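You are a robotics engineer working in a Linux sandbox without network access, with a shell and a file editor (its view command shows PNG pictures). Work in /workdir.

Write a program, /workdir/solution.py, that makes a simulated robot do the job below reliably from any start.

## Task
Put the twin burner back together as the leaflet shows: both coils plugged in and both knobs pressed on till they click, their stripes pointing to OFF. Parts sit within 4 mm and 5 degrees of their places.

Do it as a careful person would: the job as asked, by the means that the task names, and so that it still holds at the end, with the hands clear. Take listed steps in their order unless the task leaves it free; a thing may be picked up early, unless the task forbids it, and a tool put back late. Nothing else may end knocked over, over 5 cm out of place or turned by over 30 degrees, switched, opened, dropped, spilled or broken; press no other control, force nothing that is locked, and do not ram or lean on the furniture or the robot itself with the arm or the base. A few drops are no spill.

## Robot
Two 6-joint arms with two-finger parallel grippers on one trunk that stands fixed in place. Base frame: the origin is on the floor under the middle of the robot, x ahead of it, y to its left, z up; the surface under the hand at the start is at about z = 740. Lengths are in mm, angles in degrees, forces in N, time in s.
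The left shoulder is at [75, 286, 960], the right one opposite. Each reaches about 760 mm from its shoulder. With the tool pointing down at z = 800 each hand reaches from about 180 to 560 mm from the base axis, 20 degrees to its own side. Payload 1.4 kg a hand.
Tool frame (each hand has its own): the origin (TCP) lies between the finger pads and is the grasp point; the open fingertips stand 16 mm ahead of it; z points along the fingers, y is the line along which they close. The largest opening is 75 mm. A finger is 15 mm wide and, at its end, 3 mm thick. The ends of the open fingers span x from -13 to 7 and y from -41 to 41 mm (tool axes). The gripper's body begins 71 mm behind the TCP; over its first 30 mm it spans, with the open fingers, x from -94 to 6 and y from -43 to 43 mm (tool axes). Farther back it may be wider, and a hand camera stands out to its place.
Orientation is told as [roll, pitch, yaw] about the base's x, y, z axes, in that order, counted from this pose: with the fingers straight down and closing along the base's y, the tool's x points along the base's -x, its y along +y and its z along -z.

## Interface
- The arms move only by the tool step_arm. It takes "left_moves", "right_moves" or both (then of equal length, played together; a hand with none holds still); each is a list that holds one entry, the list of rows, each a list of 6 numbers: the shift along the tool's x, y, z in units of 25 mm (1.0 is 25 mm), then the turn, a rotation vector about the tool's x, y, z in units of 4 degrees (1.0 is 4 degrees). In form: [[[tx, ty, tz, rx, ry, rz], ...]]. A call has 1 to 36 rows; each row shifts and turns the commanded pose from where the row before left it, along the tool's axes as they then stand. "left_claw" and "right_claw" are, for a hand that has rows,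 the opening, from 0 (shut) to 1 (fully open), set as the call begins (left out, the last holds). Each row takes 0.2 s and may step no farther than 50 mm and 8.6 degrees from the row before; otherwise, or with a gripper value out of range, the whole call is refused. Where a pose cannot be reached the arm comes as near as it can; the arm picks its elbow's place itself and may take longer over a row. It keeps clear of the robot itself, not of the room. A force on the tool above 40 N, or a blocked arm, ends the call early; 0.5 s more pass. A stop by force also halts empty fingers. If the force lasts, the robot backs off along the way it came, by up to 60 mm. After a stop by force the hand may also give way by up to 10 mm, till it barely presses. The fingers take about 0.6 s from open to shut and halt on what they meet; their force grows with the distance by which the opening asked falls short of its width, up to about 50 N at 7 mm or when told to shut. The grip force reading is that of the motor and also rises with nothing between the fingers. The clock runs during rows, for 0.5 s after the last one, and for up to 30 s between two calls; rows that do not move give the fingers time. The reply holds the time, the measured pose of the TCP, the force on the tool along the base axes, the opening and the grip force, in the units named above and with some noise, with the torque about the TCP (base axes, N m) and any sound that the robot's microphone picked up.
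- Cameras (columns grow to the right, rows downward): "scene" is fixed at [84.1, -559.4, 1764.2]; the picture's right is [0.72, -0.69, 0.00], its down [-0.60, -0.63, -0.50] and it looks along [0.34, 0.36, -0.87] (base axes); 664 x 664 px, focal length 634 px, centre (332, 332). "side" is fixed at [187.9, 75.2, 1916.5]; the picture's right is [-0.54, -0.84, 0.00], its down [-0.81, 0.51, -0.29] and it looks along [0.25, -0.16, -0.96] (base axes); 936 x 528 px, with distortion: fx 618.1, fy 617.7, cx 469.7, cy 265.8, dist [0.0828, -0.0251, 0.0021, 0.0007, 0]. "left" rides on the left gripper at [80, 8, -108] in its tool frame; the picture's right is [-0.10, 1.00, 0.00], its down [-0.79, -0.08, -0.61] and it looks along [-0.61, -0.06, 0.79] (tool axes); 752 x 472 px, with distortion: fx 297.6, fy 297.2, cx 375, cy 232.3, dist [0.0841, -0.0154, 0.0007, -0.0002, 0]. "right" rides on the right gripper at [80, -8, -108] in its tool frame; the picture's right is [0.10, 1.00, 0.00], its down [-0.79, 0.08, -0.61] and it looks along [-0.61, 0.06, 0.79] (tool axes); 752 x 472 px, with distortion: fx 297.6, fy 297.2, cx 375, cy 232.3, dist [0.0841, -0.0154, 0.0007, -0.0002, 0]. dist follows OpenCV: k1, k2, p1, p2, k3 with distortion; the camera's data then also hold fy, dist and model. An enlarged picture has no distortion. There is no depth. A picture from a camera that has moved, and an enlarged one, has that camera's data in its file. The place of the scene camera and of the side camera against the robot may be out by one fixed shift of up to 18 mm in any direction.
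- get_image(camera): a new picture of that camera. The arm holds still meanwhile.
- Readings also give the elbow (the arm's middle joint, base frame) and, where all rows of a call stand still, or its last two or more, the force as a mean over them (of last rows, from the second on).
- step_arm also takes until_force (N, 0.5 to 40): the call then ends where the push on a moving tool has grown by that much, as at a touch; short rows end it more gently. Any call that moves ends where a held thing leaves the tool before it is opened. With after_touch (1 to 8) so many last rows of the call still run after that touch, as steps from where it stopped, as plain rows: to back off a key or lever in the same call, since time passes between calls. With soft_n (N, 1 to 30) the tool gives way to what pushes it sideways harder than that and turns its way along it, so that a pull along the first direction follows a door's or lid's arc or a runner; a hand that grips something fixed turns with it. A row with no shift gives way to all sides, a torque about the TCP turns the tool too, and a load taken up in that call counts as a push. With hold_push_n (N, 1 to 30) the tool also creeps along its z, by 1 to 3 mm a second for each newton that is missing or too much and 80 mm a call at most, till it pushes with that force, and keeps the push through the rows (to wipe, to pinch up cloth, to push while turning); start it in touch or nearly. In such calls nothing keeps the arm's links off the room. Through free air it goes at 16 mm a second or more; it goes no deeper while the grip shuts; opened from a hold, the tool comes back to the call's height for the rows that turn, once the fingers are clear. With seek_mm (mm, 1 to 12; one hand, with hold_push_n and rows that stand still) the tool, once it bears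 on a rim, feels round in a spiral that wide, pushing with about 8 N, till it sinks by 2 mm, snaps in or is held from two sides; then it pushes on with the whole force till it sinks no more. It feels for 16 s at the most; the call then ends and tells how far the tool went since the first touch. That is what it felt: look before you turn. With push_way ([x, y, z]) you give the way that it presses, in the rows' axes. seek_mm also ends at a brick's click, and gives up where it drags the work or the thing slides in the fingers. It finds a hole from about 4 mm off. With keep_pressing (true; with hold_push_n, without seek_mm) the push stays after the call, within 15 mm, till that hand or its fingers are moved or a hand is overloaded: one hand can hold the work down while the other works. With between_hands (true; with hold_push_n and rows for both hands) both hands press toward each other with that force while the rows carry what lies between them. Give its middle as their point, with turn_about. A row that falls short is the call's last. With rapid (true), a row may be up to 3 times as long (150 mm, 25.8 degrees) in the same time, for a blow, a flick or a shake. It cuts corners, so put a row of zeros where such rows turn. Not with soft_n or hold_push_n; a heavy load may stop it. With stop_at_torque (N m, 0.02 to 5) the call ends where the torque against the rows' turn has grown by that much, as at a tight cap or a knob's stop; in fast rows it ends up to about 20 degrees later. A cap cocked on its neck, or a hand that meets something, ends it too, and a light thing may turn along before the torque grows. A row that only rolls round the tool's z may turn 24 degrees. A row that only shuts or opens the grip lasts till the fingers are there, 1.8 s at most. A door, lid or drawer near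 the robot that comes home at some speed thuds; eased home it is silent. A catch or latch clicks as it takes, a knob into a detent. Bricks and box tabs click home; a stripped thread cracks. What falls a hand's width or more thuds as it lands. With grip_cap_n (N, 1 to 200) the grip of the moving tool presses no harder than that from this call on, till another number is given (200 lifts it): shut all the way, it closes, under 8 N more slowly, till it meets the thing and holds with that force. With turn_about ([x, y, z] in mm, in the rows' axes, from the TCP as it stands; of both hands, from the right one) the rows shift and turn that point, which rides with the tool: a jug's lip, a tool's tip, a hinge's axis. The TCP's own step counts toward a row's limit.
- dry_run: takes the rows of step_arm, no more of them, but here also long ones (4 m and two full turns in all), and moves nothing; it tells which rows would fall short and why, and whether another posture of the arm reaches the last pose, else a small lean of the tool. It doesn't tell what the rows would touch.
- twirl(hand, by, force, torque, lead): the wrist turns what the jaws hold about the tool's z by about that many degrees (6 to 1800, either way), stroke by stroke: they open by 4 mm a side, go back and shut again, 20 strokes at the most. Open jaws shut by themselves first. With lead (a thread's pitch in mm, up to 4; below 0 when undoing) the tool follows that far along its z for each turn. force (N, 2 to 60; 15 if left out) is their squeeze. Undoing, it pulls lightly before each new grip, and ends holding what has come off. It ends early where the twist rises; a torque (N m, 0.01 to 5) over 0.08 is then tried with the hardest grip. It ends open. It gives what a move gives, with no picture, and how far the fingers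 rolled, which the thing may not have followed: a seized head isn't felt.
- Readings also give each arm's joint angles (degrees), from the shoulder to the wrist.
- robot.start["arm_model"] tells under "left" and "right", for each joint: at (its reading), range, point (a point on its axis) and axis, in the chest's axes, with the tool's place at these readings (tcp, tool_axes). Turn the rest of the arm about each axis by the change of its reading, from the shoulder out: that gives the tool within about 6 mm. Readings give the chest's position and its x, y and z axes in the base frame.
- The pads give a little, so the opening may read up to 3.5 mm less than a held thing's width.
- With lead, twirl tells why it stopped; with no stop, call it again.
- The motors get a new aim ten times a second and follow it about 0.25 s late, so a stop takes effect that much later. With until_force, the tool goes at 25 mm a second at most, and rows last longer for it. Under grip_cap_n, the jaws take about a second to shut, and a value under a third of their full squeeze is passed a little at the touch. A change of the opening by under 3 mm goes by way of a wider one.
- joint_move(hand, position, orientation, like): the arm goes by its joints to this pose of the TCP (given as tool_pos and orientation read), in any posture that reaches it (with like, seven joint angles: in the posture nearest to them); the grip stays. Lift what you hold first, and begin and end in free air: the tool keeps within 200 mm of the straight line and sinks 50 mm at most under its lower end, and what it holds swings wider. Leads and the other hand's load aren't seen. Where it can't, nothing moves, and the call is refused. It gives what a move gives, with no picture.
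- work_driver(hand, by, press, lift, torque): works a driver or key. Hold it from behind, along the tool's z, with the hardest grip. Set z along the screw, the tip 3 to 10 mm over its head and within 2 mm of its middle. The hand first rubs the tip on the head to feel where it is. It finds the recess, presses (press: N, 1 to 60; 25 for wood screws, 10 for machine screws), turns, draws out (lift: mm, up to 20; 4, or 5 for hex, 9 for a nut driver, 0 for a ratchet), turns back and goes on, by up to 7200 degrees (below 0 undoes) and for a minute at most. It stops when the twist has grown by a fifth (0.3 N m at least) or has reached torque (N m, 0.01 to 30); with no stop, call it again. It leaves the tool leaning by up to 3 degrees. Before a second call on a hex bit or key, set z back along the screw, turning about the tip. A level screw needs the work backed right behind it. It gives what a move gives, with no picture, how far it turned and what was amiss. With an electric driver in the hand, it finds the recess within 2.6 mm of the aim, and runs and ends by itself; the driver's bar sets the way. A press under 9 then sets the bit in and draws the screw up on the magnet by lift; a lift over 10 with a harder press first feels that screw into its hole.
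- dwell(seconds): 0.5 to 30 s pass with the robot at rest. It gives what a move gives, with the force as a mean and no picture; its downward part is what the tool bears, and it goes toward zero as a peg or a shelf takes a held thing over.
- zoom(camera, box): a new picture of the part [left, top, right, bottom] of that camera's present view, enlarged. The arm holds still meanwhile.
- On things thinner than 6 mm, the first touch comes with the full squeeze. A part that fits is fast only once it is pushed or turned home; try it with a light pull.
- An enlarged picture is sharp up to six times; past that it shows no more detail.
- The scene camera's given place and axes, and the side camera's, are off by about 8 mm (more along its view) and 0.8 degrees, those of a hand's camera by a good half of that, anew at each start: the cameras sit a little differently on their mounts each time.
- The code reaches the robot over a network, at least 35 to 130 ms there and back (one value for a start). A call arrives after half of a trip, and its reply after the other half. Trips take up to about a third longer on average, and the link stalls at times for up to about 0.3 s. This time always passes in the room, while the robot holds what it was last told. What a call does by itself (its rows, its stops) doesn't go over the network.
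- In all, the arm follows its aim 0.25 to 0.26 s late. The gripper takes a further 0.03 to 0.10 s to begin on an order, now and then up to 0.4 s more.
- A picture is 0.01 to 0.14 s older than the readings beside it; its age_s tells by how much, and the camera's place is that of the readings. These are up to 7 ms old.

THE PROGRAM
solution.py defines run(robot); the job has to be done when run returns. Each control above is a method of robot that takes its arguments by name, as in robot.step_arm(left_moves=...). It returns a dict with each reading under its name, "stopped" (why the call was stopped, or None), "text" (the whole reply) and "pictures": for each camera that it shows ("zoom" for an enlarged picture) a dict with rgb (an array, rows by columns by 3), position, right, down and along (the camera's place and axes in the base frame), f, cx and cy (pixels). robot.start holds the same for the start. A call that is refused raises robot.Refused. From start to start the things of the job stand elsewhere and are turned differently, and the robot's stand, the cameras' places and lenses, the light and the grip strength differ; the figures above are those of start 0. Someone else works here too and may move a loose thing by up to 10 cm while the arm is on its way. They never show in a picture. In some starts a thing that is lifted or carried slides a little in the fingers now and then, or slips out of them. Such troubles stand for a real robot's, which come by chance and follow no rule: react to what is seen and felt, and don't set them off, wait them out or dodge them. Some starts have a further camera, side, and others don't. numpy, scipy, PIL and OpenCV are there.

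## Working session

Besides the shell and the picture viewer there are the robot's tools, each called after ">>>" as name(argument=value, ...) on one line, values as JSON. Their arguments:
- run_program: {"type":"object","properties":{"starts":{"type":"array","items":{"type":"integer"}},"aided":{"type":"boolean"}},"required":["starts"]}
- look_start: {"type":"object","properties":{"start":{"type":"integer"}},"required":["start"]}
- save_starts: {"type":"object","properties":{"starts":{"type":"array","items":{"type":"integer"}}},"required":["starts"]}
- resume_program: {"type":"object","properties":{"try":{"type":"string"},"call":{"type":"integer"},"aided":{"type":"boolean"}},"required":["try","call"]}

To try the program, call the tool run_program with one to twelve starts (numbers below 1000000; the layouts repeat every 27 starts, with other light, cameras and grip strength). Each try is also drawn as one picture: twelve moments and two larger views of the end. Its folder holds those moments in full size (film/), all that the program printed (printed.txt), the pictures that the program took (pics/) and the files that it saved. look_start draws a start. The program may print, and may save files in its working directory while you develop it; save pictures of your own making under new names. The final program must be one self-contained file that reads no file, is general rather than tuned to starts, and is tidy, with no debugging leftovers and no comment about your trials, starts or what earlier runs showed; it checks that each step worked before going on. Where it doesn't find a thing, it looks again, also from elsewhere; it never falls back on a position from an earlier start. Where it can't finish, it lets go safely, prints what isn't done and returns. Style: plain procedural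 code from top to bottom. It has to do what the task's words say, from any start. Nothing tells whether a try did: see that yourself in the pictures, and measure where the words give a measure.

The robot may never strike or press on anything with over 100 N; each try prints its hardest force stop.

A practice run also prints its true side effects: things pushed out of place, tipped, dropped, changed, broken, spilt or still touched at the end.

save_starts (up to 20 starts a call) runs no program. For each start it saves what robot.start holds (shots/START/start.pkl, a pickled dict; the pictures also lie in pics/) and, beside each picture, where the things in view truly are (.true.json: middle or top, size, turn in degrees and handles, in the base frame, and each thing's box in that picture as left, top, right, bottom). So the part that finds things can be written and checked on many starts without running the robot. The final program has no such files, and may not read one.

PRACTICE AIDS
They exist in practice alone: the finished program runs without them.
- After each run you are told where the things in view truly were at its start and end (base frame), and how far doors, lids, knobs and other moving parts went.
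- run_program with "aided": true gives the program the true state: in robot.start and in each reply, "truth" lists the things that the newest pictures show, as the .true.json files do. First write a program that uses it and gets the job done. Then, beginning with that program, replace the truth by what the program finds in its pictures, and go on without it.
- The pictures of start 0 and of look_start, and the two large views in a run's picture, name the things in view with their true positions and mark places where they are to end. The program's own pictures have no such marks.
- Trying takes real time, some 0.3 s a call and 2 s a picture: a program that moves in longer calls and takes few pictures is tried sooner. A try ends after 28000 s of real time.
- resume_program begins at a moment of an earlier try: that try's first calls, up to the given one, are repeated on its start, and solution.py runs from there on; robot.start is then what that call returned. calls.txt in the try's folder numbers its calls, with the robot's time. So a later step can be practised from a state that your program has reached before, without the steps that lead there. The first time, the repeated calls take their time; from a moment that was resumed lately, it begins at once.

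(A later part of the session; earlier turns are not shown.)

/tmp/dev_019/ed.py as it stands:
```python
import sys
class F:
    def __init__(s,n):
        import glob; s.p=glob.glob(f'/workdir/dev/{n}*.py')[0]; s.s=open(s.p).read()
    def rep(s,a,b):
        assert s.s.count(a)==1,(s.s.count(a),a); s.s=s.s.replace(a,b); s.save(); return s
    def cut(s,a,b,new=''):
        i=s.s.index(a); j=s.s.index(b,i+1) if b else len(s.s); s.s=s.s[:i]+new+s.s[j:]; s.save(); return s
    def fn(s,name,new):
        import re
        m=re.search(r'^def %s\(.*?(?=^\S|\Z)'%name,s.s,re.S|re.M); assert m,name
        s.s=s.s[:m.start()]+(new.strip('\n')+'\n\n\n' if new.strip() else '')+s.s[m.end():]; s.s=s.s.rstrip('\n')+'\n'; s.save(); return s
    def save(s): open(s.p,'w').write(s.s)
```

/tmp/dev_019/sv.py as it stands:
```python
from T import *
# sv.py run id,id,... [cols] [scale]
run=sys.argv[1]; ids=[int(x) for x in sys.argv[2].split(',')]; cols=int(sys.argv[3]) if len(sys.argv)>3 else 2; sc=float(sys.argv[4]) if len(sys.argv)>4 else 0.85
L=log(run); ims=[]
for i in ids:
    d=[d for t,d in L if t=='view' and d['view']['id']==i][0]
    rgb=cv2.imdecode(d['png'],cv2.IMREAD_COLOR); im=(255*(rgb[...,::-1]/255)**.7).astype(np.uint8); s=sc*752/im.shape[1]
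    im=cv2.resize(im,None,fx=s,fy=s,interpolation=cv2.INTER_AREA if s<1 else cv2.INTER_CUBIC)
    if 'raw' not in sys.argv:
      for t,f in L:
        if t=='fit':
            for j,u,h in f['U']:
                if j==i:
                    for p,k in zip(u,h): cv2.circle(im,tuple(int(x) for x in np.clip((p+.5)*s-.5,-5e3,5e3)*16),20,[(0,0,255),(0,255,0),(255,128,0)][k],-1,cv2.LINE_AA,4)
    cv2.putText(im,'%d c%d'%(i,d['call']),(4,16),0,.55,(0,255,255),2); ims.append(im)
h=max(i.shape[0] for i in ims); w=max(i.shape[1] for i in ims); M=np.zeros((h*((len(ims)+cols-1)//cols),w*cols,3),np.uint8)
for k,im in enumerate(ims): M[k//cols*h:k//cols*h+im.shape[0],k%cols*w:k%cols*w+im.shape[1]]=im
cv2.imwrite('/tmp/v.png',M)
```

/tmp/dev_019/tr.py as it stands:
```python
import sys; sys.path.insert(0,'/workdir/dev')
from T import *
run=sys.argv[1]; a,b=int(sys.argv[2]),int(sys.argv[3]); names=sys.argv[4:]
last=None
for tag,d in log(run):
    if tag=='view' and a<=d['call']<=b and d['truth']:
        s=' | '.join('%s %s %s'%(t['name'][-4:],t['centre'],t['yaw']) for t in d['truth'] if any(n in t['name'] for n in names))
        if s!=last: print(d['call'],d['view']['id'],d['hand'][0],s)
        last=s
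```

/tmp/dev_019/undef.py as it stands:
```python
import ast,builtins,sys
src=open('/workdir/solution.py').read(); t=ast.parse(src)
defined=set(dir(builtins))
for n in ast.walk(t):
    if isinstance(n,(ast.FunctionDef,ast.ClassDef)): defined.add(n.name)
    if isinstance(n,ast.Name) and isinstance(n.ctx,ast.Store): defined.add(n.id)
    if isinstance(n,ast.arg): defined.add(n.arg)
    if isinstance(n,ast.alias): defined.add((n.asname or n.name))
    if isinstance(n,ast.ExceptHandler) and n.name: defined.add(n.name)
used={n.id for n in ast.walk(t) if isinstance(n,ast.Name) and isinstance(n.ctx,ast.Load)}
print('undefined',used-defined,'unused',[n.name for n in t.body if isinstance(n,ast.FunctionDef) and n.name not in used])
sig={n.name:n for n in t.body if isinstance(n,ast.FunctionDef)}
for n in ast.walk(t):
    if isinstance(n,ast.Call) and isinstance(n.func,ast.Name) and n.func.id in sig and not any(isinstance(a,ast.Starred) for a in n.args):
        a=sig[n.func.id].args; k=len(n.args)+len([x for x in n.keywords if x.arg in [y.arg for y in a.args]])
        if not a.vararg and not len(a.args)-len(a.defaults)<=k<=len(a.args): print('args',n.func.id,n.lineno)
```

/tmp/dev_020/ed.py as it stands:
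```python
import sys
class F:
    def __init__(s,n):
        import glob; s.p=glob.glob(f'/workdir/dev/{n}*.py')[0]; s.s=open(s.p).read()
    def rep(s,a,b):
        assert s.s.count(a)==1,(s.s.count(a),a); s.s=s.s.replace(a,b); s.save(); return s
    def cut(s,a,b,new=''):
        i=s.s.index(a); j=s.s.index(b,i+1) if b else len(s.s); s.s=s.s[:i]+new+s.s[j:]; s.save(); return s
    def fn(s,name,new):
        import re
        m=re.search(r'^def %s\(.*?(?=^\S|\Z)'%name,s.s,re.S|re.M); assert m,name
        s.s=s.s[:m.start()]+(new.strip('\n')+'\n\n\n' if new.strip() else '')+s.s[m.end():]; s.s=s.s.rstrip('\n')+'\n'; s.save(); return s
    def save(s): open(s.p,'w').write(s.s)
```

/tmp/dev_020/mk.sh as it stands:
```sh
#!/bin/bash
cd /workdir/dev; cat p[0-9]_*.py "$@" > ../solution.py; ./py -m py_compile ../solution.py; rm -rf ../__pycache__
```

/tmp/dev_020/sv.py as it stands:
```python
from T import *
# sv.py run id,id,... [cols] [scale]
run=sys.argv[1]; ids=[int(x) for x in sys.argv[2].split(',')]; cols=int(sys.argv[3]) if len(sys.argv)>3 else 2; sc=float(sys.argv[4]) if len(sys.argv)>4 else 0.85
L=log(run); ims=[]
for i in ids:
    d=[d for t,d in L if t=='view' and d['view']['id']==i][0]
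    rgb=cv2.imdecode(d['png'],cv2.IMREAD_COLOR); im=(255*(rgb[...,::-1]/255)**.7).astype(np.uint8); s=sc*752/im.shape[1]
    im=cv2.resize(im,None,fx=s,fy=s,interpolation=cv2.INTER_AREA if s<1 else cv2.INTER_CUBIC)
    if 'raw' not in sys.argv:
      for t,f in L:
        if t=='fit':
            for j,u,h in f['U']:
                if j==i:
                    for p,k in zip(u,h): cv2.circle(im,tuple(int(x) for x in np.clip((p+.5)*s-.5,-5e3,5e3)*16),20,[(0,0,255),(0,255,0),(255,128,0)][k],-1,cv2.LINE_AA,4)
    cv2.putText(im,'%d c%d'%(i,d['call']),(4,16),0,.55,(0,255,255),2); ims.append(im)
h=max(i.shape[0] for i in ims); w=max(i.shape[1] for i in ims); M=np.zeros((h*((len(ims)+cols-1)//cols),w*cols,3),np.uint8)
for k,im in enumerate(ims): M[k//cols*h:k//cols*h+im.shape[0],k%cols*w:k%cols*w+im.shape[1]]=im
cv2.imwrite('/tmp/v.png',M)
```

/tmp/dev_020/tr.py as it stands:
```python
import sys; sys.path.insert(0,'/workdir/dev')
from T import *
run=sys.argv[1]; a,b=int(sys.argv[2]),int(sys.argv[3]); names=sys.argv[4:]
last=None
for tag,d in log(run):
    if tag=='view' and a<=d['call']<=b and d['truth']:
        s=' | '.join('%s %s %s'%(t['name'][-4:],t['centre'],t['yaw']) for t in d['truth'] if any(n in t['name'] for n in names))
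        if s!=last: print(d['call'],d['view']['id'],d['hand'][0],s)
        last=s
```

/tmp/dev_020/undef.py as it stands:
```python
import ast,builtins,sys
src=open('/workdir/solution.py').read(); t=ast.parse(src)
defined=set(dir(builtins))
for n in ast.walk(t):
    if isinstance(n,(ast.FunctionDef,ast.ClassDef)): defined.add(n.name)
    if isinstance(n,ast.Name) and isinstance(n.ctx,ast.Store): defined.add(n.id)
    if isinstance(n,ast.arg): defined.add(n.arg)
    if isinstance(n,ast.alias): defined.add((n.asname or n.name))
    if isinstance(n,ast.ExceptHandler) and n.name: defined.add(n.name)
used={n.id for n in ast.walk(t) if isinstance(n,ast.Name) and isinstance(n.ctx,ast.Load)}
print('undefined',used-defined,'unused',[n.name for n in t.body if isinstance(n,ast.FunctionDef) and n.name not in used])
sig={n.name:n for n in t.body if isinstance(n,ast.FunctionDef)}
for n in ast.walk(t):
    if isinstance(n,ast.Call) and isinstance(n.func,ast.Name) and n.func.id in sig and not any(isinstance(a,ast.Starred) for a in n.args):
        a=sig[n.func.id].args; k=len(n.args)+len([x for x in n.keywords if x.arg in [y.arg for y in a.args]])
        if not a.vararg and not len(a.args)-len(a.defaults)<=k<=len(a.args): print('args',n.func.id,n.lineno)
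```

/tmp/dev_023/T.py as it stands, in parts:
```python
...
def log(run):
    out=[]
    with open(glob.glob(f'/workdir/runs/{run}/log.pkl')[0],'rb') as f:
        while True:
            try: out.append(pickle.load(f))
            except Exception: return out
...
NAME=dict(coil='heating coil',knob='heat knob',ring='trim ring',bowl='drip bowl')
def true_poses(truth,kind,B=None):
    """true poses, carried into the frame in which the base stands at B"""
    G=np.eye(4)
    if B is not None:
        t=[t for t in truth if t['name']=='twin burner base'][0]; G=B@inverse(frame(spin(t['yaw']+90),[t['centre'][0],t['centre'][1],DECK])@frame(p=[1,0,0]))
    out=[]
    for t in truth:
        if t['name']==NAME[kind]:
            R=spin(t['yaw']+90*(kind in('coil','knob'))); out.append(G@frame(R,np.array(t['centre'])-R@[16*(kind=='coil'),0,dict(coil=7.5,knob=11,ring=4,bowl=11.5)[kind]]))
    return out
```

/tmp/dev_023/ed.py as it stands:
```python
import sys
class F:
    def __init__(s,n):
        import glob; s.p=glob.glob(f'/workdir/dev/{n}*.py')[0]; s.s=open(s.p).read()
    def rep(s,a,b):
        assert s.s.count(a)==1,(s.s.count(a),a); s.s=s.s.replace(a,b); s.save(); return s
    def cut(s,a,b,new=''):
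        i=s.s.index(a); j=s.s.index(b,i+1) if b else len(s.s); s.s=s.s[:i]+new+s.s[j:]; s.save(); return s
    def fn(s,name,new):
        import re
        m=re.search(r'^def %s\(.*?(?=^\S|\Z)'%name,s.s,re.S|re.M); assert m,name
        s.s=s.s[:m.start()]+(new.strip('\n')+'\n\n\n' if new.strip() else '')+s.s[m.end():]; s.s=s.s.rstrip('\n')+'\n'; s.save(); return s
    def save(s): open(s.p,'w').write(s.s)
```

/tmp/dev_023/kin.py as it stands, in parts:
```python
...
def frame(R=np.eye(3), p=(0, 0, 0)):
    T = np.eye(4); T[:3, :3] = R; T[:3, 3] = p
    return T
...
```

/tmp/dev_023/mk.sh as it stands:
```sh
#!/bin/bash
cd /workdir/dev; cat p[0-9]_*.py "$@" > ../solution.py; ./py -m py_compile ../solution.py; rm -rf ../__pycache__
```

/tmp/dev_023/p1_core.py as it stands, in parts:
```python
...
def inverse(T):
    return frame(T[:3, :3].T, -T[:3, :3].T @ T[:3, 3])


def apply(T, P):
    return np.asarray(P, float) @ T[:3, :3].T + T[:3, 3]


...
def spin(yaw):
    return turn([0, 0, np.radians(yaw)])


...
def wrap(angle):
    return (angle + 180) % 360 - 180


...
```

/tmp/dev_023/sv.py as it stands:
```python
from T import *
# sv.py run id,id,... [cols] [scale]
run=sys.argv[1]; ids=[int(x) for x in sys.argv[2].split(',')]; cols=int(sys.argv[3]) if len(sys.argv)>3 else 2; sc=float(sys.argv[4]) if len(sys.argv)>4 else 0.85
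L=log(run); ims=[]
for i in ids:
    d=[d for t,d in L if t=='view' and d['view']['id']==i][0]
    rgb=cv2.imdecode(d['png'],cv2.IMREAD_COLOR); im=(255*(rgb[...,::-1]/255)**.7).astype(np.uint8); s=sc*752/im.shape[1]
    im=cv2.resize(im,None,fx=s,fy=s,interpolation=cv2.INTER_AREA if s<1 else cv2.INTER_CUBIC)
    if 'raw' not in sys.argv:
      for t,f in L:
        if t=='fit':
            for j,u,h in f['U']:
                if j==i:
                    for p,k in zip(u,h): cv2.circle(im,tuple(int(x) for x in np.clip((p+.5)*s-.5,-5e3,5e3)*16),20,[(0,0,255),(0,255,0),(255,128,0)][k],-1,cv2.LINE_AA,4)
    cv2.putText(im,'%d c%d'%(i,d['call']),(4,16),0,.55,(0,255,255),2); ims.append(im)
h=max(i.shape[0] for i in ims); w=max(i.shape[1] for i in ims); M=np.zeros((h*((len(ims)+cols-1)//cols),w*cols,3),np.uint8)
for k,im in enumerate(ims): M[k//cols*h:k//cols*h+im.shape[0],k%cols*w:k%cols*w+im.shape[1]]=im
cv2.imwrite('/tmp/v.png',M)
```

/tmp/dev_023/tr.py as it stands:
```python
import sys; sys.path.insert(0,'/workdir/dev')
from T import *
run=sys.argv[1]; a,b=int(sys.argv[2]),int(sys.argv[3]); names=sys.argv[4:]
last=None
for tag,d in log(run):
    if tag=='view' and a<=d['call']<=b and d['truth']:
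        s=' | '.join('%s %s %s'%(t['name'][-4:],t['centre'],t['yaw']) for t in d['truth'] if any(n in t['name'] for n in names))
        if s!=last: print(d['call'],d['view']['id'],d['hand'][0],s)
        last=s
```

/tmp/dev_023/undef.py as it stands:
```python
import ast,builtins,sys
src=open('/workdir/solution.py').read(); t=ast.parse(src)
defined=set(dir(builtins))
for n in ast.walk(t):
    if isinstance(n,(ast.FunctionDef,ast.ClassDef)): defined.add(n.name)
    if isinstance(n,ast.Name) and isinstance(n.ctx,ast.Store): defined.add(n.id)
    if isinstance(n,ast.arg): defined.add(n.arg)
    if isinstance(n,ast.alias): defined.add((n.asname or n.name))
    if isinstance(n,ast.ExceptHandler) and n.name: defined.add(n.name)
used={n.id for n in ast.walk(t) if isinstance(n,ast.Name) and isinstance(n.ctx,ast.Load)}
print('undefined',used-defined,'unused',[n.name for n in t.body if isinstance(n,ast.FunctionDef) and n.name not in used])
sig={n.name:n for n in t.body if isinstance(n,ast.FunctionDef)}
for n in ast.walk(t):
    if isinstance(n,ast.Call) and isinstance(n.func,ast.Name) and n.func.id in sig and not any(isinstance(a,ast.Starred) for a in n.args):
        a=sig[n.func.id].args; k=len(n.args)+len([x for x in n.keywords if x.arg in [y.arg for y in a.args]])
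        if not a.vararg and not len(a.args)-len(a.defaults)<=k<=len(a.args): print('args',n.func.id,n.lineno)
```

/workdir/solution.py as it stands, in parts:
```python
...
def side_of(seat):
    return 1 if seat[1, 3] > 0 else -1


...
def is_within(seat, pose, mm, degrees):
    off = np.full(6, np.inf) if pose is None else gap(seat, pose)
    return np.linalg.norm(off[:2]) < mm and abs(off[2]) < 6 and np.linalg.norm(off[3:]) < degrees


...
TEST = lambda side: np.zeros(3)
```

```bash
cd /workdir/dev; ./py tl.py 023_start29 305 323 F | cut -c1-170; ./py tr.py 023_start29 300 330 knob | cut -c1-200; ./py tr.py 023_start34 28 38 bowl | cut -c1-200
```

```text
305     {} w 11.2 F [-1.02, 2.42, 5.71]  ['heard: snap']
305 MSG pushed knob [-1.3  0.7  0.5 -0.   0.2  0. ] True 4
306     {} w 11.2 F [0.18, -0.13, 0.25]  []
307     {'left_claw': 0.36266666666666664} w 26.8 F [0.01, -0.11, -0.24]  []
308     {} w 26.8 F [0.6, 0.7, -5.1]  []
308 484 play glide l [260.1  38.  867.3] err [ 0.   0.1 -0.1  0.  -0.1 -0.1]
309     {'left_claw': 0.0} w 0.0 F [-6.57, 10.02, -1.57]  []
309 488 play swing l [272.2   9.8 897.2] err [ 0.9  0.6  0.2  0.1 -0.1  0.1]
310   view 111 l f298
310     fit track_base 0.80 111 [348.5   3.3 798.4] yaw -1.9 tilt 0.5 d [-1.5  0.5 -2.1 -0.   0.1 -0.4]
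311   view 112 l f1115
311     fit find_laid 0.88 76 [261.1  37.8 800.7] yaw -1.4 tilt 0.4 d [ 0.1  0.3  1.2 -0.  -0.   0.4]
311 MSG inspect knob 1 0.9 [ 0.1  0.3  1.2 -0.  -0.   0.4]
311 STATE n7 [348.48   3.31 798.35] -1.8739740730478807
312     {} w 0.0 F [7.5, 1.3, 3.1]  []
312 492 play swing l [289.9 403.1 958.7] err [-0.1  3.1 -1.3  1.4  0.7 -0.3]
313     {'right_claw': 0.0} w 0.0 F [-11.41, -7.28, -4.53]  []
313 496 play swing r [498.7 -63.6 949.3] err [-0.9 -1.5 -5.4 -0.6  1.2 -0. ]
314   view 113 r f298
315   view 114 r f1481
315     fit measure 0.62 43 [673.6  28.1 745.9] yaw -93.2 tilt 2.1 d [-2.7 -1.4  2.6 -0.5  2.1 -3.2]
315     fit measure 0.88 43 [673.1  27.8 746.5] yaw 86.4 tilt 2.2 d [-3.2 -1.7  3.2 -0.7  2.1 -3.6]
315     fit measure 0.51 35 [675.6  29.6 744.3] yaw -117.0 tilt 2.7 d [ -1.    0.6   1.    2.7  -0.2 -12. ]
316     {} w 0.0 F [7.4, -1.0, 1.5]  []
316 503 play swing r [ 290.7 -400.   958.6] err [ 0.7 -0.  -1.4  0.2  0.5  0.1]
317     {'left_claw': 0.0} w 0.0 F [-10.03, -3.08, -2.16]  []
317 505 play swing l [378.  425.  921.3] err [ 0.9  0.  -1.   0.   0.4 -0.2]
318   view 115 l f298
318 MSG spot skirt 0 [374.8 434.  748. ] [359.8 404.  748. ]
319     {'left_claw': 0.6933333333333334} w 51.5 F [-16.7, 7.6, 0.9]  []
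319 509 play swing l [663.2  28.9 852.9] err [-0.7 -3.1 -0.6 -0.5  0.4 -0.5]
320     {'left_claw': 0.6933333333333334} w 51.5 F [1.22, -0.04, 2.89]  []
320 511 play glide l [662.8  29.9 800.4] err [-1.2 -2.2 -5.3 -0.2  0.2 -0.4]
321   view 116 l f1197
321     fit measure 0.42 41 [669.   19.5 737.3] yaw 77.0 tilt 7.7 d [ 0.4 -0.3 -0.8  1.1  5.6 -9.5]
321     fit measure 0.39 38 [676.3  19.4 733.9] yaw 87.3 tilt 7.8 d [-0.7  0.5  0.2  0.7  0.  10.3]
321     fit measure 0.50 48 [663.5  24.8 743.6] yaw 90.7 tilt 8.8 d [-0.2 -0.  -0.8  2.4  0.7 13.7]
321     fit measure 0.43 42 [663.4  25.1 743.7] yaw 99.4 tilt 9.1 d [ 0.4 -1.2  1.3 -8.8 -1.6  8.5]
321     fit measure 0.19 18 [664.7  23.4 742.8] yaw 99.6 tilt 11.1 d [ 0.8  0.1 -1.1  3.3  0.1  8.9]
321     fit measure 0.41 40 [664.1  23.2 739.1] yaw 83.4 tilt 21.2 d [ 2.7 -2.1 -1.5 -3.1  0.7 -7. ]
321     fit measure 0.42 40 [664.5  24.7 743.7] yaw 86.0 tilt 2.8 d [-1.   0.3  0.1 -1.8  0.6 -5. ]
321     fit measure 0.42 41 [668.1  20.  737.4] yaw 80.1 tilt 9.0 d [ -0.9   0.5   0.3  -1.3   0.4 -10.7]
321     fit measure 0.34 33 [652.8  29.  747.6] yaw 92.0 tilt 16.4 d [-3.7  1.5 -0.4 -0.1  7.7  1.4]
321     fit measure 0.43 42 [663.4  25.1 743.7] yaw 99.4 tilt 9.1 d [ 0.4 -1.2  1.3 -8.8 -1.6  8.5]
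321     fit measure 0.19 18 [664.7  23.4 742.8] yaw 99.6 tilt 11.1 d [ 0.8  0.1 -1.1  3.3  0.1  8.9]
321     fit measure 0.41 40 [664.1  23.2 739.1] yaw 83.4 tilt 21.2 d [ 2.7 -2.1 -1.5 -3.1  0.7 -7. ]
321     fit measure 0.42 40 [664.5  24.7 743.7] yaw 86.0 tilt 2.8 d [-1.   0.3  0.1 -1.8  0.6 -5. ]
321     fit measure 0.42 40 [669.7  19.4 737.2] yaw 72.6 tilt 6.7 d [  1.1  -0.5  -0.9   0.3   4.5 -13.8]
321     fit measure 0.31 30 [680.5  17.8 732.4] yaw 86.5 tilt 4.0 d [ 2.8 -0.9 -1.2  0.7 -2.7 13.9]
321     fit measure 0.46 45 [663.2  25.  743.7] yaw 91.0 tilt 9.1 d [-1.1  0.4 -0.7  3.4  2.  18.4]
321     fit measure 0.44 43 [663.5  24.9 743.7] yaw 95.3 tilt 8.7 d [  0.9  -1.4   1.2 -10.2  -1.3   4.1]
321     fit measure 0.23 22 [665.9  23.1 744.5] yaw 95.6 tilt 11.4 d [  2.4  -0.3   0.5  -0.5 -10.2   6.4]
321     fit measure 0.41 40 [664.7  23.4 738.8] yaw 75.4 tilt 21.0 d [  3.6  -1.9  -1.8  -6.3   0.4 -15.2]
321     fit measure 0.48 47 [658.5  27.3 745.6] yaw 84.4 tilt 3.5 d [-6.8  2.8  1.9 -0.9  6.6 -6.8]
321     fit measure 0.43 42 [667.2  20.4 737.8] yaw 83.7 tilt 9.7 d [-1.4  0.8  0.6 -0.5  0.7 -7.4]
321     fit measure 0.46 45 [663.   25.1 743.8] yaw 91.8 tilt 9.3 d [ 6.8 -2.6 -4.3  0.3  0.1  0.8]
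321     fit measure 0.44 43 [663.5  24.9 743.7] yaw 95.3 tilt 8.7 d [  0.9  -1.4   1.2 -10.2  -1.3   4.1]
321     fit measure 0.23 22 [665.9  23.1 744.5] yaw 95.6 tilt 11.4 d [  2.4  -0.3   0.5  -0.5 -10.2   6.4]
321     fit measure 0.41 40 [664.7  23.4 738.8] yaw 75.4 tilt 21.0 d [  3.6  -1.9  -1.8  -6.3   0.4 -15.2]
321     fit measure 0.48 47 [658.5  27.3 745.6] yaw 84.4 tilt 3.5 d [-6.8  2.8  1.9 -0.9  6.6 -6.8]
321 MSG FAIL knob the knob is not where it was seen
322     {} w 51.5 F [1.12, 0.3, 2.7]  []
323     {'left_claw': 0.8733333333333333} w 65.7 F [-2.62, 1.54, 2.55]  []
300 109 l knob [269.0, 42.0, 822.0] -89.0 | knob [672.0, 34.0, 759.0] -6.0
310 111 l knob [268.0, 41.0, 810.0] -89.0 | knob [672.0, 34.0, 759.0] -6.0
30 13 l bowl [345.0, 281.0, 759.0] 84.0 | bowl [319.0, -464.0, 759.0] 24.0
34 15 l bowl [310.0, 244.0, 759.0] 84.0 | bowl [319.0, -464.0, 759.0] 24.0
```

```bash
cd /workdir/dev; ./py sv.py 023_start29 114,116 2 0.8 raw; cp /tmp/v.png /tmp/v1.png; ./py tl.py 023_start29 324 345 | cut -c1-170 | grep -v "play" | awk '!/fit measure 0\.[0-5]/' | head -40
```

```text
327     {'left_claw': 0.0} w 0.2 F [11.85, -4.0, -1.63]  []
328   view 117 l f1502
328     fit measure 0.61 56 [660.3  28.1 740.5] yaw 78.5 tilt 2.6 d [-6.2  2.9  6.7  1.7  1.9 18.5]
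328     fit measure 0.80 74 [658.2  29.  742.6] yaw 83.8 tilt 2.7 d [-9.2  4.3  6.   1.2  2.4 -6.2]
330     {'right_claw': 0.0} w 0.0 F [-10.53, 2.25, -3.11]  []
331   view 118 r f298
331 MSG spot skirt 0 [ 395.1 -414.5  748. ] [ 395.1 -399.5  748. ]
332     {'right_claw': 0.6933333333333334} w 52.4 F [-15.2, -9.2, -0.8]  []
333     {'right_claw': 0.6933333333333334} w 52.4 F [0.99, 0.2, 3.29]  []
334   view 119 r f1171
334     fit measure 0.70 68 [662.5  24.3 746.5] yaw 82.3 tilt 1.2 d [ 0.8  0.3 -0.  -1.1 -1.1 -1.5]
336   view 120 r f1500
336     fit measure 0.74 71 [668.3  21.6 745.8] yaw 84.8 tilt 1.5 d [ 3.3  1.4 -1.1 -1.   0.1  2.4]
340   view 121 r f1480
340     fit measure 0.81 79 [671.5  23.3 748.1] yaw 85.2 tilt 1.0 d [ 3.2  1.6  2.2  0.4 -0.4  0.5]
340 MSG pick off skirt [ 2.   0.1  1.1  0.7 -1.3 -0.7] q [28.8 81.9 31.  12.2 88.5 -1.2]
341     {'grip_cap_n': 200, 'right_claw': 0.0} w 32.8 F [7.32, 4.47, -1.78]  []
343   view 122 r f1480
343     fit measure 0.77 54 [659.8  14.7 763.3] yaw 85.1 tilt 2.3 d [ 0.4 -0.9  0.   0.  -0.   0.1]
343 MSG hold knob 0.8 1.0 [ 0.1 -0.9 -0.1 -0.1 -0.1 -0. ] w 32.8
```

View /tmp/v1.png

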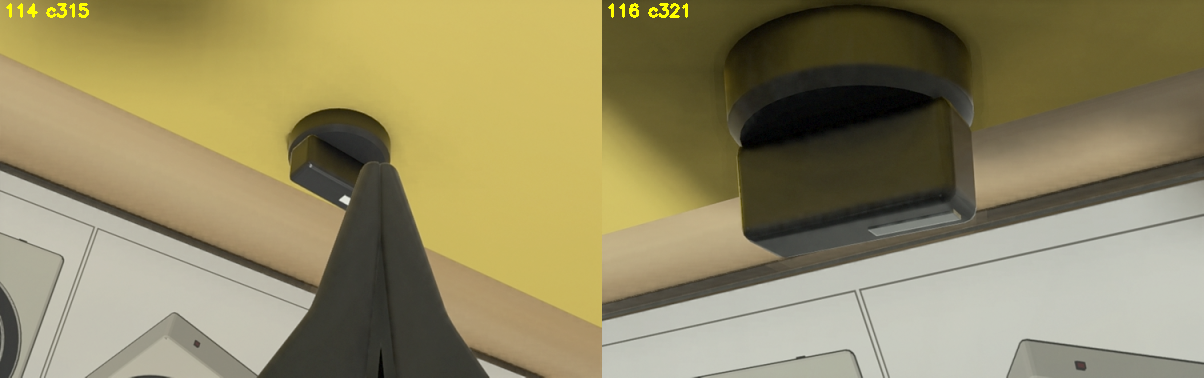

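```bash
cd /workdir/dev; cat > /tmp/final_err.py <<'E'
import sys; sys.path.insert(0,'/workdir/dev')
from T import *
import os,re
rows=[]; ins={}
for r in sorted(glob.glob('/workdir/runs/0*_start*')):
    n=os.path.basename(r)
    if not any(n.startswith(p) for p in sys.argv[1:]) or not os.path.exists(r+'/log.pkl'): continue
    L=log(n)
    for t,d in L:
        if t=='msg' and d['text'].startswith('inspect'):
            w=d['text'].replace('[',' ').replace(']',' ').split(); ins.setdefault(w[1],[]).append([float(x) for x in w[3:]])
    st=[d for t,d in L if t=='state' and d['name']=='n8']
    if not st: continue
    tr=[d for t,d in L if t=='view'][-1]['truth']
    b=[t for t in tr if t['name']=='twin burner base']
    if not b: print(n,'no base'); continue
    B=frame(spin(b[0]['yaw']+90),b[0]['centre']); out=[]
    for kind,x,y in (('bowl',0,100.5),('ring',0,100.5),('coil',15,100),('knob',-89,31)):
        e=[]
        for t in tr:
            if t['name']==NAME[kind]:
                p=apply(inverse(B),t['centre']); e.append((np.hypot(p[0]-x,abs(p[1])-y),abs(wrap(t['yaw']-b[0]['yaw']))))
        out.append('%s %s'%(kind,'/'.join('%.1f'%a[0] for a in e))+('' if kind!='knob' else ' yaw '+'/'.join('%.0f'%a[1] for a in e)))
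    print(n,' | '.join(out))
for k,v in ins.items():
    v=np.array(v); print(k,len(v),'share min/5%/med',np.percentile(v[:,0],[0,5,50]),'xy max',np.hypot(v[:,1],v[:,2]).max().round(1),'z',np.abs(v[:,3]).max(),'turn',np.linalg.norm(v[:,4:],axis=1).max().round(1))
E
./py /tmp/final_err.py 017 019 020 023
```

```text
017_start0 bowl 1.1/1.8 | ring 1.1/2.1 | coil 0.0/0.0 | knob 0.0/0.0 yaw 0/1
017_start1 bowl 1.6/0.8 | ring 2.5/0.7 | coil 0.8/0.7 | knob 0.1/0.2 yaw 1/1
017_start16 bowl 0.5/1.1 | ring 1.1/1.1 | coil 0.0/0.0 | knob 0.0/0.0 yaw 1/1
017_start19 bowl 1.8/0.5 | ring 1.5/0.5 | coil 0.0/0.0 | knob 0.0/0.0 yaw 1/0
017_start5 bowl 1.8/1.1 | ring 1.8/0.5 | coil 0.0/0.0 | knob 0.0/0.0 yaw 1/1
017_start9 bowl 1.1/1.1 | ring 2.5/1.8 | coil 0.0/0.0 | knob 0.0/0.0 yaw 1/0
019_start10 bowl 1.1/0.5 | ring 0.5/1.1 | coil 0.0/0.0 | knob 0.0/0.0 yaw 1/1
019_start11 bowl 1.1/1.8 | ring 0.5/1.8 | coil 0.0/0.0 | knob 0.0/0.0 yaw 1/1
019_start12 bowl 1.8/1.8 | ring 2.5/1.8 | coil 0.0/0.0 | knob 0.0/0.0 yaw 1/1
019_start13 bowl 0.5/1.1 | ring 1.5/0.5 | coil 1.0/0.0 | knob 0.0/0.0 yaw 1/1
019_start14 bowl 0.5/1.1 | ring 1.1/1.8 | coil 0.0/0.0 | knob 0.0/0.0 yaw 1/1
019_start2 bowl 0.5/0.5 | ring 1.5/1.5 | coil 0.0/0.0 | knob 0.0/0.0 yaw 1/1
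019_start3 bowl 1.1/1.1 | ring 1.1/1.5 | coil 0.0/0.0 | knob 0.0/0.0 yaw 1/1
019_start4 bowl 0.5/0.5 | ring 0.5/0.5 | coil 0.0/0.0 | knob 0.0/0.0 yaw 0/1
019_start7 bowl 1.1/1.8 | ring 0.5/2.5 | coil 0.0/0.0 | knob 0.0/0.0 yaw 1/1
019_start8 bowl 1.1/1.1 | ring 1.5/0.5 | coil 0.0/0.0 | knob 0.0/0.0 yaw 3/1
020_start10 bowl 1.1/1.1 | ring 0.5/1.8 | coil 0.0/0.0 | knob 0.0/0.0 yaw 1/1
020_start15 bowl 0.5/1.1 | ring 0.5/1.1 | coil 0.0/0.0 | knob 0.0/0.0 yaw 1/1
020_start17 bowl 0.5/1.1 | ring 1.8/0.5 | coil 0.0/0.0 | knob 0.0/0.0 yaw 1/1
020_start18 bowl 1.1/1.1 | ring 1.1/0.5 | coil 0.0/0.0 | knob 0.0/0.0 yaw 1/1
020_start28 bowl 0.8/0.8 | ring 0.7/1.6 | coil 0.8/0.7 | knob 0.2/0.1 yaw 0/1
020_start37 bowl 1.1/0.5 | ring 1.1/1.1 | coil 0.0/0.0 | knob 0.0/0.0 yaw 1/0
020_start6 bowl 1.8/1.1 | ring 2.5/1.1 | coil 0.0/0.0 | knob 0.0/0.0 yaw 1/1
023_start29 bowl 0.5/0.5 | ring 1.1/0.5 | coil 0.0/0.0 | knob 0.0/0.0 yaw 1/1
023_start30 bowl 0.5/1.1 | ring 1.1/0.5 | coil 0.0/0.0 | knob 0.0/0.0 yaw 0/1
023_start31 bowl 1.1/0.5 | ring 1.5/0.5 | coil 0.0/0.0 | knob 0.0/0.0 yaw 1/1
023_start32 bowl 0.5/1.5 | ring 0.5/1.1 | coil 0.0/0.0 | knob 0.0/0.0 yaw 1/1
023_start34 bowl 1.8/0.5 | ring 0.5/1.5 | coil 0.0/0.0 | knob 0.0/0.0 yaw 1/1
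023_start35 bowl 0.5/1.1 | ring 0.5/1.1 | coil 0.0/0.0 | knob 0.0/0.0 yaw 1/1
023_start36 bowl 0.5/1.8 | ring 0.5/0.5 | coil 0.0/0.0 | knob 0.0/0.0 yaw 1/1
023_start38 bowl 0.5/1.1 | ring 0.5/2.5 | coil 0.0/0.0 | knob 0.0/0.0 yaw 1/1
023_start39 bowl 0.5/1.1 | ring 1.8/1.1 | coil 0.0/0.0 | knob 0.0/0.0 yaw 0/1
023_start41 bowl 2.1/1.1 | ring 2.5/2.1 | coil 0.0/0.0 | knob 0.0/0.0 yaw 1/1
023_start43 bowl 0.5/1.1 | ring 1.1/0.5 | coil 0.0/0.0 | knob 0.0/0.0 yaw 1/1
023_start82 bowl 0.8/1.6 | ring 0.8/0.7 | coil 0.6/0.7 | knob 0.2/0.1 yaw 1/1
bowl 78 share min/5%/med [0.7 0.7 0.9] xy max 2.1 z 2.5 turn 1.6
ring 97 share min/5%/med [0.7 0.8 0.9] xy max 10.6 z 3.1 turn 1.4
coil 75 share min/5%/med [0.5  0.57 0.8 ] xy max 3.3 z 1.6 turn 1.7
knob 71 share min/5%/med [0.7 0.8 0.9] xy max 2.1 z 2.0 turn 2.5
```

```bash
cd /workdir/dev; cat > /tmp/heard.py <<'E'
import sys; sys.path.insert(0,'/workdir/dev')
from T import *
import os,re,collections
C=collections.Counter(); P=[]
for r in sorted(glob.glob('/workdir/runs/0*_start*')):
    n=os.path.basename(r)
    if not any(n.startswith(p) for p in sys.argv[1:]) or not os.path.exists(r+'/log.pkl'): continue
    L=log(n)
    for t,d in L:
        if t=='call' and d['reply'].get('heard'):
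            C[str(d['reply']['heard'])]+=1
            if 'snap' not in str(d['reply']['heard']): print(n,d['call'],d['reply']['heard'])
        if t=='msg' and d['text'].startswith('pushed'):
            if 'False' in d['text']: print(n,d['call'],d['text'])
            else: P.append((d['text'].split()[1],int(d['text'].split()[-1])))
print(C); print(sorted(collections.Counter(P).items()))
E
./py /tmp/heard.py 017 019 020 021 022 023
```

```text
019_start10 230 pushed coil [-13.9  -0.   -0.4  -0.    0.5   0.2] False 5
019_start10 253 pushed coil [-11.9  -0.1  -0.5  -0.2   0.5   0.2] False 7
019_start10 286 pushed coil [-13.    0.7  -1.    0.1   0.7   0.4] False 6
019_start10 316 pushed coil [-13.1   0.5  -1.    0.1   0.8   0.3] False 7
019_start10 339 pushed coil [-12.4   0.3  -0.8  -0.    0.8   0.2] False 7
019_start13 205 pop
019_start6 248 pushed coil [-1.1 -0.4  0.5 -0.   0.8  0.1] False 16
019_start6 284 pushed coil [-0.2  0.2  0.7  0.1  0.8  0.1] False 16
019_start6 316 pushed coil [-1.1  0.3  0.4  0.1  0.9  0.1] False 16
019_start6 358 pushed coil [-1.2 -1.4 -0.3 -0.4  0.8  0.4] False 16
019_start6 408 pushed coil [-1.5  0.8  0.3  0.2  0.8  0.2] False 16
019_start6 415 pop
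022_start55 155 pushed coil [-10.1  -0.8   0.4  -0.2   0.7  -0.2] False 7
023_start43 193 pushed coil [-9.2  1.3  0.   0.3  0.7  0.1] False 9
Counter({'snap': 152, 'pop': 2})
[(('coil', 4), 5), (('coil', 5), 40), (('coil', 6), 22), (('coil', 7), 9), (('coil', 10), 1), (('knob', 3), 1), (('knob', 4), 42), (('knob', 5), 31), (('knob', 6), 1)]
```

```bash
cd /workdir/dev; ./py tl.py 019_start10 205 365 | grep -E "MSG (off|pushed|FAIL|hold)|track_base|STATE" | cut -c1-150 | awk 'NR<=70'
```

```text
209 MSG hold coil 0.5 7.6 [0. 0. 0. 0. 0. 0.] w 24.8
212 MSG hold coil 0.5 4.8 [0. 0. 0. 0. 0. 0.] w 24.8
212     fit track_base 0.71 72 [363.9  66.  798.5] yaw 1.0 tilt 0.3 d [ 1.6  0.5  1.   0.1 -0.1  0.3]
214 MSG hold coil 0.5 1.1 [0. 0. 0. 0. 0. 0.] w 24.8
214     fit track_base 0.71 92 [365.3  67.4 798.4] yaw 1.0 tilt 0.3 d [ 1.4  1.4 -0.1 -0.   0.  -0.1]
217 MSG hold coil 0.5 4.5 [0. 0. 0. 0. 0. 0.] w 24.8
217     fit track_base 0.76 152 [366.4  67.9 799.3] yaw 0.9 tilt 0.2 d [ 1.1  0.4  0.9 -0.2 -0.2 -0.1]
217 MSG off [-19.   -0.3   5.2   0.4  -0.1   0.3] miss 1.5
220 MSG hold coil 0.5 4.3 [0. 0. 0. 0. 0. 0.] w 24.8
220     fit track_base 0.79 169 [366.7  68.2 799.3] yaw 0.7 tilt 0.3 d [ 0.3  0.3 -0.   0.  -0.1 -0.1]
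220 MSG off [-17.6  -0.7   1.9  -0.1   0.2   0.2] miss 1.1
226 MSG hold coil 0.5 1.7 [0. 0. 0. 0. 0. 0.] w 24.8
226     fit track_base 0.78 161 [366.4  68.  799.1] yaw 0.9 tilt 0.4 d [-0.3 -0.2 -0.2  0.  -0.1  0.2]
226 MSG off [-14.8  -0.9   0.7  -0.5  -0.1   0.3] miss 0.7
230 MSG pushed coil [-13.9  -0.   -0.4  -0.    0.5   0.2] False 5
237 MSG hold coil 0.5 2.0 [0. 0. 0. 0. 0. 0.] w 24.8
237     fit track_base 0.68 131 [364.4  68.2 799.8] yaw 1.2 tilt 0.3 d [-1.9  0.3  0.8  0.   0.1  0.3]
237 MSG off [-16.   -1.3   6.   -0.4  -0.5   0.5] miss 1.1
243 MSG hold coil 0.5 3.9 [0. 0. 0. 0. 0. 0.] w 24.8
243     fit track_base 0.74 152 [364.1  69.1 799. ] yaw 1.2 tilt 0.4 d [-0.3  0.9 -0.9 -0.1 -0.1 -0. ]
243 MSG off [-16.6  -1.6   2.4  -0.   -0.3   0. ] miss 1.6
247 MSG hold coil 0.5 2.3 [0. 0. 0. 0. 0. 0.] w 24.8
247     fit track_base 0.84 169 [364.1  69.6 799.2] yaw 1.1 tilt 0.4 d [ 0.   0.5  0.3  0.1  0.  -0.1]
247 MSG off [-15.3   0.6   0.8   0.3   0.   -0.5] miss 0.6
253 MSG pushed coil [-11.9  -0.1  -0.5  -0.2   0.5   0.2] False 7
261 MSG hold coil 0.4 1.8 [0. 0. 0. 0. 0. 0.] w 24.8
261     fit track_base 0.72 146 [364.3  69.3 799.5] yaw 1.2 tilt 0.3 d [ 0.2 -0.4  0.3 -0.1  0.   0.1]
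261 MSG off [-19.5   1.    7.7  -0.3  -0.1   0.2] miss 0.5
266 MSG hold coil 0.4 2.0 [0. 0. 0. 0. 0. 0.] w 24.8
266     fit track_base 0.76 170 [366.5  67.7 798.9] yaw 0.9 tilt 0.4 d [ 2.1 -1.6 -0.6 -0.1 -0.1 -0.4]
266 MSG off [-18.7   2.6   3.    0.2   0.    0.4] miss 2.2
269 MSG hold coil 0.5 2.0 [0. 0. 0. 0. 0. 0.] w 24.8
269     fit track_base 0.72 157 [366.7  67.5 798.8] yaw 0.7 tilt 0.3 d [ 0.2 -0.2 -0.1 -0.   0.1 -0.1]
269 MSG off [-17.    2.1   3.    0.3  -0.3  -0.2] miss 0.7
277 MSG hold coil 0.5 2.3 [ 0.2 -0.4  1.3 -0.  -1.5 -1.1] w 24.8
277     fit track_base 0.74 157 [366.5  68.2 799.2] yaw 0.8 tilt 0.3 d [-0.2  0.7  0.3  0.1 -0.   0.1]
277 MSG off [-13.9   0.3  -0.1   0.5  -1.4   1.2] miss 2.5
281 MSG hold coil 0.5 0.3 [-0.2  0.1  0.2  0.  -0.1 -0. ] w 24.8
281     fit track_base 0.78 160 [366.8  68.1 799.1] yaw 0.7 tilt 0.4 d [ 0.3 -0.1 -0.   0.  -0.  -0.1]
281 MSG off [-15.1   2.1  -0.2   1.3  -0.7   0. ] miss 1.2
286 MSG pushed coil [-13.    0.7  -1.    0.1   0.7   0.4] False 6
292 MSG hold coil 0.5 1.0 [0. 0. 0. 0. 0. 0.] w 24.8
292     fit track_base 0.79 139 [364.5  69.7 799.6] yaw 1.1 tilt 0.3 d [-2.3  1.6  0.5  0.   0.   0.4]
292 MSG off [-18.1  -3.7   6.5  -0.4   0.1  -0.2] miss 3.1
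295 MSG hold coil 0.5 1.2 [0. 0. 0. 0. 0. 0.] w 24.8
295     fit track_base 0.60 120 [363.3  68.5 800. ] yaw 1.4 tilt 0.2 d [-1.2 -1.2  0.4 -0.2  0.1  0.3]
295 MSG off [-16.3   0.9   2.3   0.2   0.1  -0.3] miss 1.8
300 MSG hold coil 0.5 1.2 [-0.1  0.   0.3  0.3 -1.   0.4] w 24.8
300     fit track_base 0.59 115 [365.6  69.2 799.2] yaw 1.1 tilt 0.2 d [ 2.3  0.7 -0.8 -0.   0.1 -0.3]
300 MSG off [-17.7  -1.8   1.1   0.9  -0.7  -0.1] miss 2.0
307 MSG hold coil 0.5 0.3 [0. 0. 0. 0. 0. 0.] w 24.8
307     fit track_base 0.76 152 [366.6  67.9 798.8] yaw 0.9 tilt 0.2 d [ 1.  -1.3 -0.4  0.  -0.1 -0.2]
307 MSG off [-15.5   1.2   0.    1.3  -1.   -0.4] miss 1.9
310 MSG hold coil 0.5 0.2 [-0.   0.  -0.   0.1  0.1 -0.1] w 24.8
310     fit track_base 0.81 159 [366.2  67.5 798.4] yaw 0.9 tilt 0.4 d [-0.4 -0.4 -0.4 -0.  -0.1  0. ]
310 MSG off [-15.9   0.2  -0.2   0.9  -0.8  -0.3] miss 1.1
316 MSG pushed coil [-13.1   0.5  -1.    0.1   0.8   0.3] False 7
322 MSG hold coil 0.5 1.3 [-0.2 -0.   0.1  0.2 -1.2 -0. ] w 24.8
322     fit track_base 0.56 104 [363.5  67.6 799.7] yaw 1.2 tilt 0.4 d [-2.7  0.1  1.3  0.3  0.   0.3]
322 MSG off [-16.6   0.    4.5   0.4  -0.9  -0.2] miss 1.2
325 MSG hold coil 0.5 0.3 [ 0.  -0.  -0.1  0.   0.   0.2] w 24.8
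325     fit track_base 0.74 159 [365.1  68.5 798.9] yaw 1.0 tilt 0.3 d [ 1.6  0.9 -0.8 -0.   0.1 -0.2]
325 MSG off [-19.6  -1.9   2.9   0.2   0.    0.1] miss 2.3
329 MSG hold coil 0.5 0.1 [ 0.   0.1 -0.  -0.  -0.  -0.1] w 24.8
329     fit track_base 0.80 174 [365.3  68.6 799.2] yaw 1.0 tilt 0.3 d [ 0.2  0.   0.3 -0.   0.  -0. ]
329 MSG off [-17.3   0.3   1.5   0.4  -0.2   0.2] miss 0.7
333 MSG hold coil 0.5 0.3 [-0.1 -0.1  0.2  0.2 -0.1  0.1] w 24.8
333     fit track_base 0.79 168 [365.4  68.7 799. ] yaw 0.9 tilt 0.2 d [ 0.2  0.1 -0.2  0.   0.  -0.1]
333 MSG off [-15.4   0.5   0.1   0.1  -0.1  -0.2] miss 0.8
339 MSG pushed coil [-12.4   0.3  -0.8  -0.    0.8   0.2] False 7
```

```bash
cd /workdir/dev; ./py - <<'E'
from ed import F
f=F('p1')
f.rep("arm['snapped'] |= any(sound in str(reply.get('heard')) for sound in ('snap', 'click'))","arm['snapped'] |= 'snap' in str(reply.get('heard'))")
f=F('p6')
f.rep('''    if not arm['snapped'] and not is_within(seat, pose, 3.5, 5):
''','''    seated = (pose is None or is_within(seat, pose, 8, 12)) if arm['snapped'] else is_within(seat, pose, 3.5, 5)
    if not seated:
''')
f.rep(" + TEST(side_of(seat))","")
f=F('d0')
f.rep("TEST = lambda side: np.zeros(3)\n","")
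E
cat > final.sh <<'E'
#!/bin/bash
cd /workdir/dev; cat p[0-9]_*.py | grep -vE "^\s*(say|note)\(" > ../solution.py; ./py -m py_compile ../solution.py; rm -rf ../__pycache__; ./py undef.py
E
chmod +x final.sh; ./final.sh; wc ../solution.py; grep -nE "say|note\(|TEST|truth|print\(|open\(" ../solution.py; awk '{ if (length($0)>140) c++ } END {print c, "lines over 140"}' ../solution.py; awk '{print length($0)}' ../solution.py | sort -n | tail -3; ./py -c "import pyflakes" 2>&1 | tail -1
```

```text
undefined set() unused ['run']
 1674 11156 81885 ../solution.py
1671:        print('Not done: %s (%s).' % (', '.join(missing), trouble))
1673:        print('The burner is together.')
14 lines over 140
149
150
150
ModuleNotFoundError: No module named 'pyflakes'
```

```bash
cd /workdir/dev; ./mk.sh d0_log.py; ./py undef.py; rm -rf /tmp/dev_024; cp -r /workdir/dev /tmp/dev_024; python3 -c "print([27*m+k for m,k in zip((40,71,133,208,377,512,777,1024,2051,3100,4242,5555),(0,6,10,13,15,17,18,19,1,2,3,4))])"
```

```text
undefined set() unused ['truth_of']
[1080, 1923, 3601, 5629, 10194, 13841, 20997, 27667, 55378, 83702, 114537, 149989]
```

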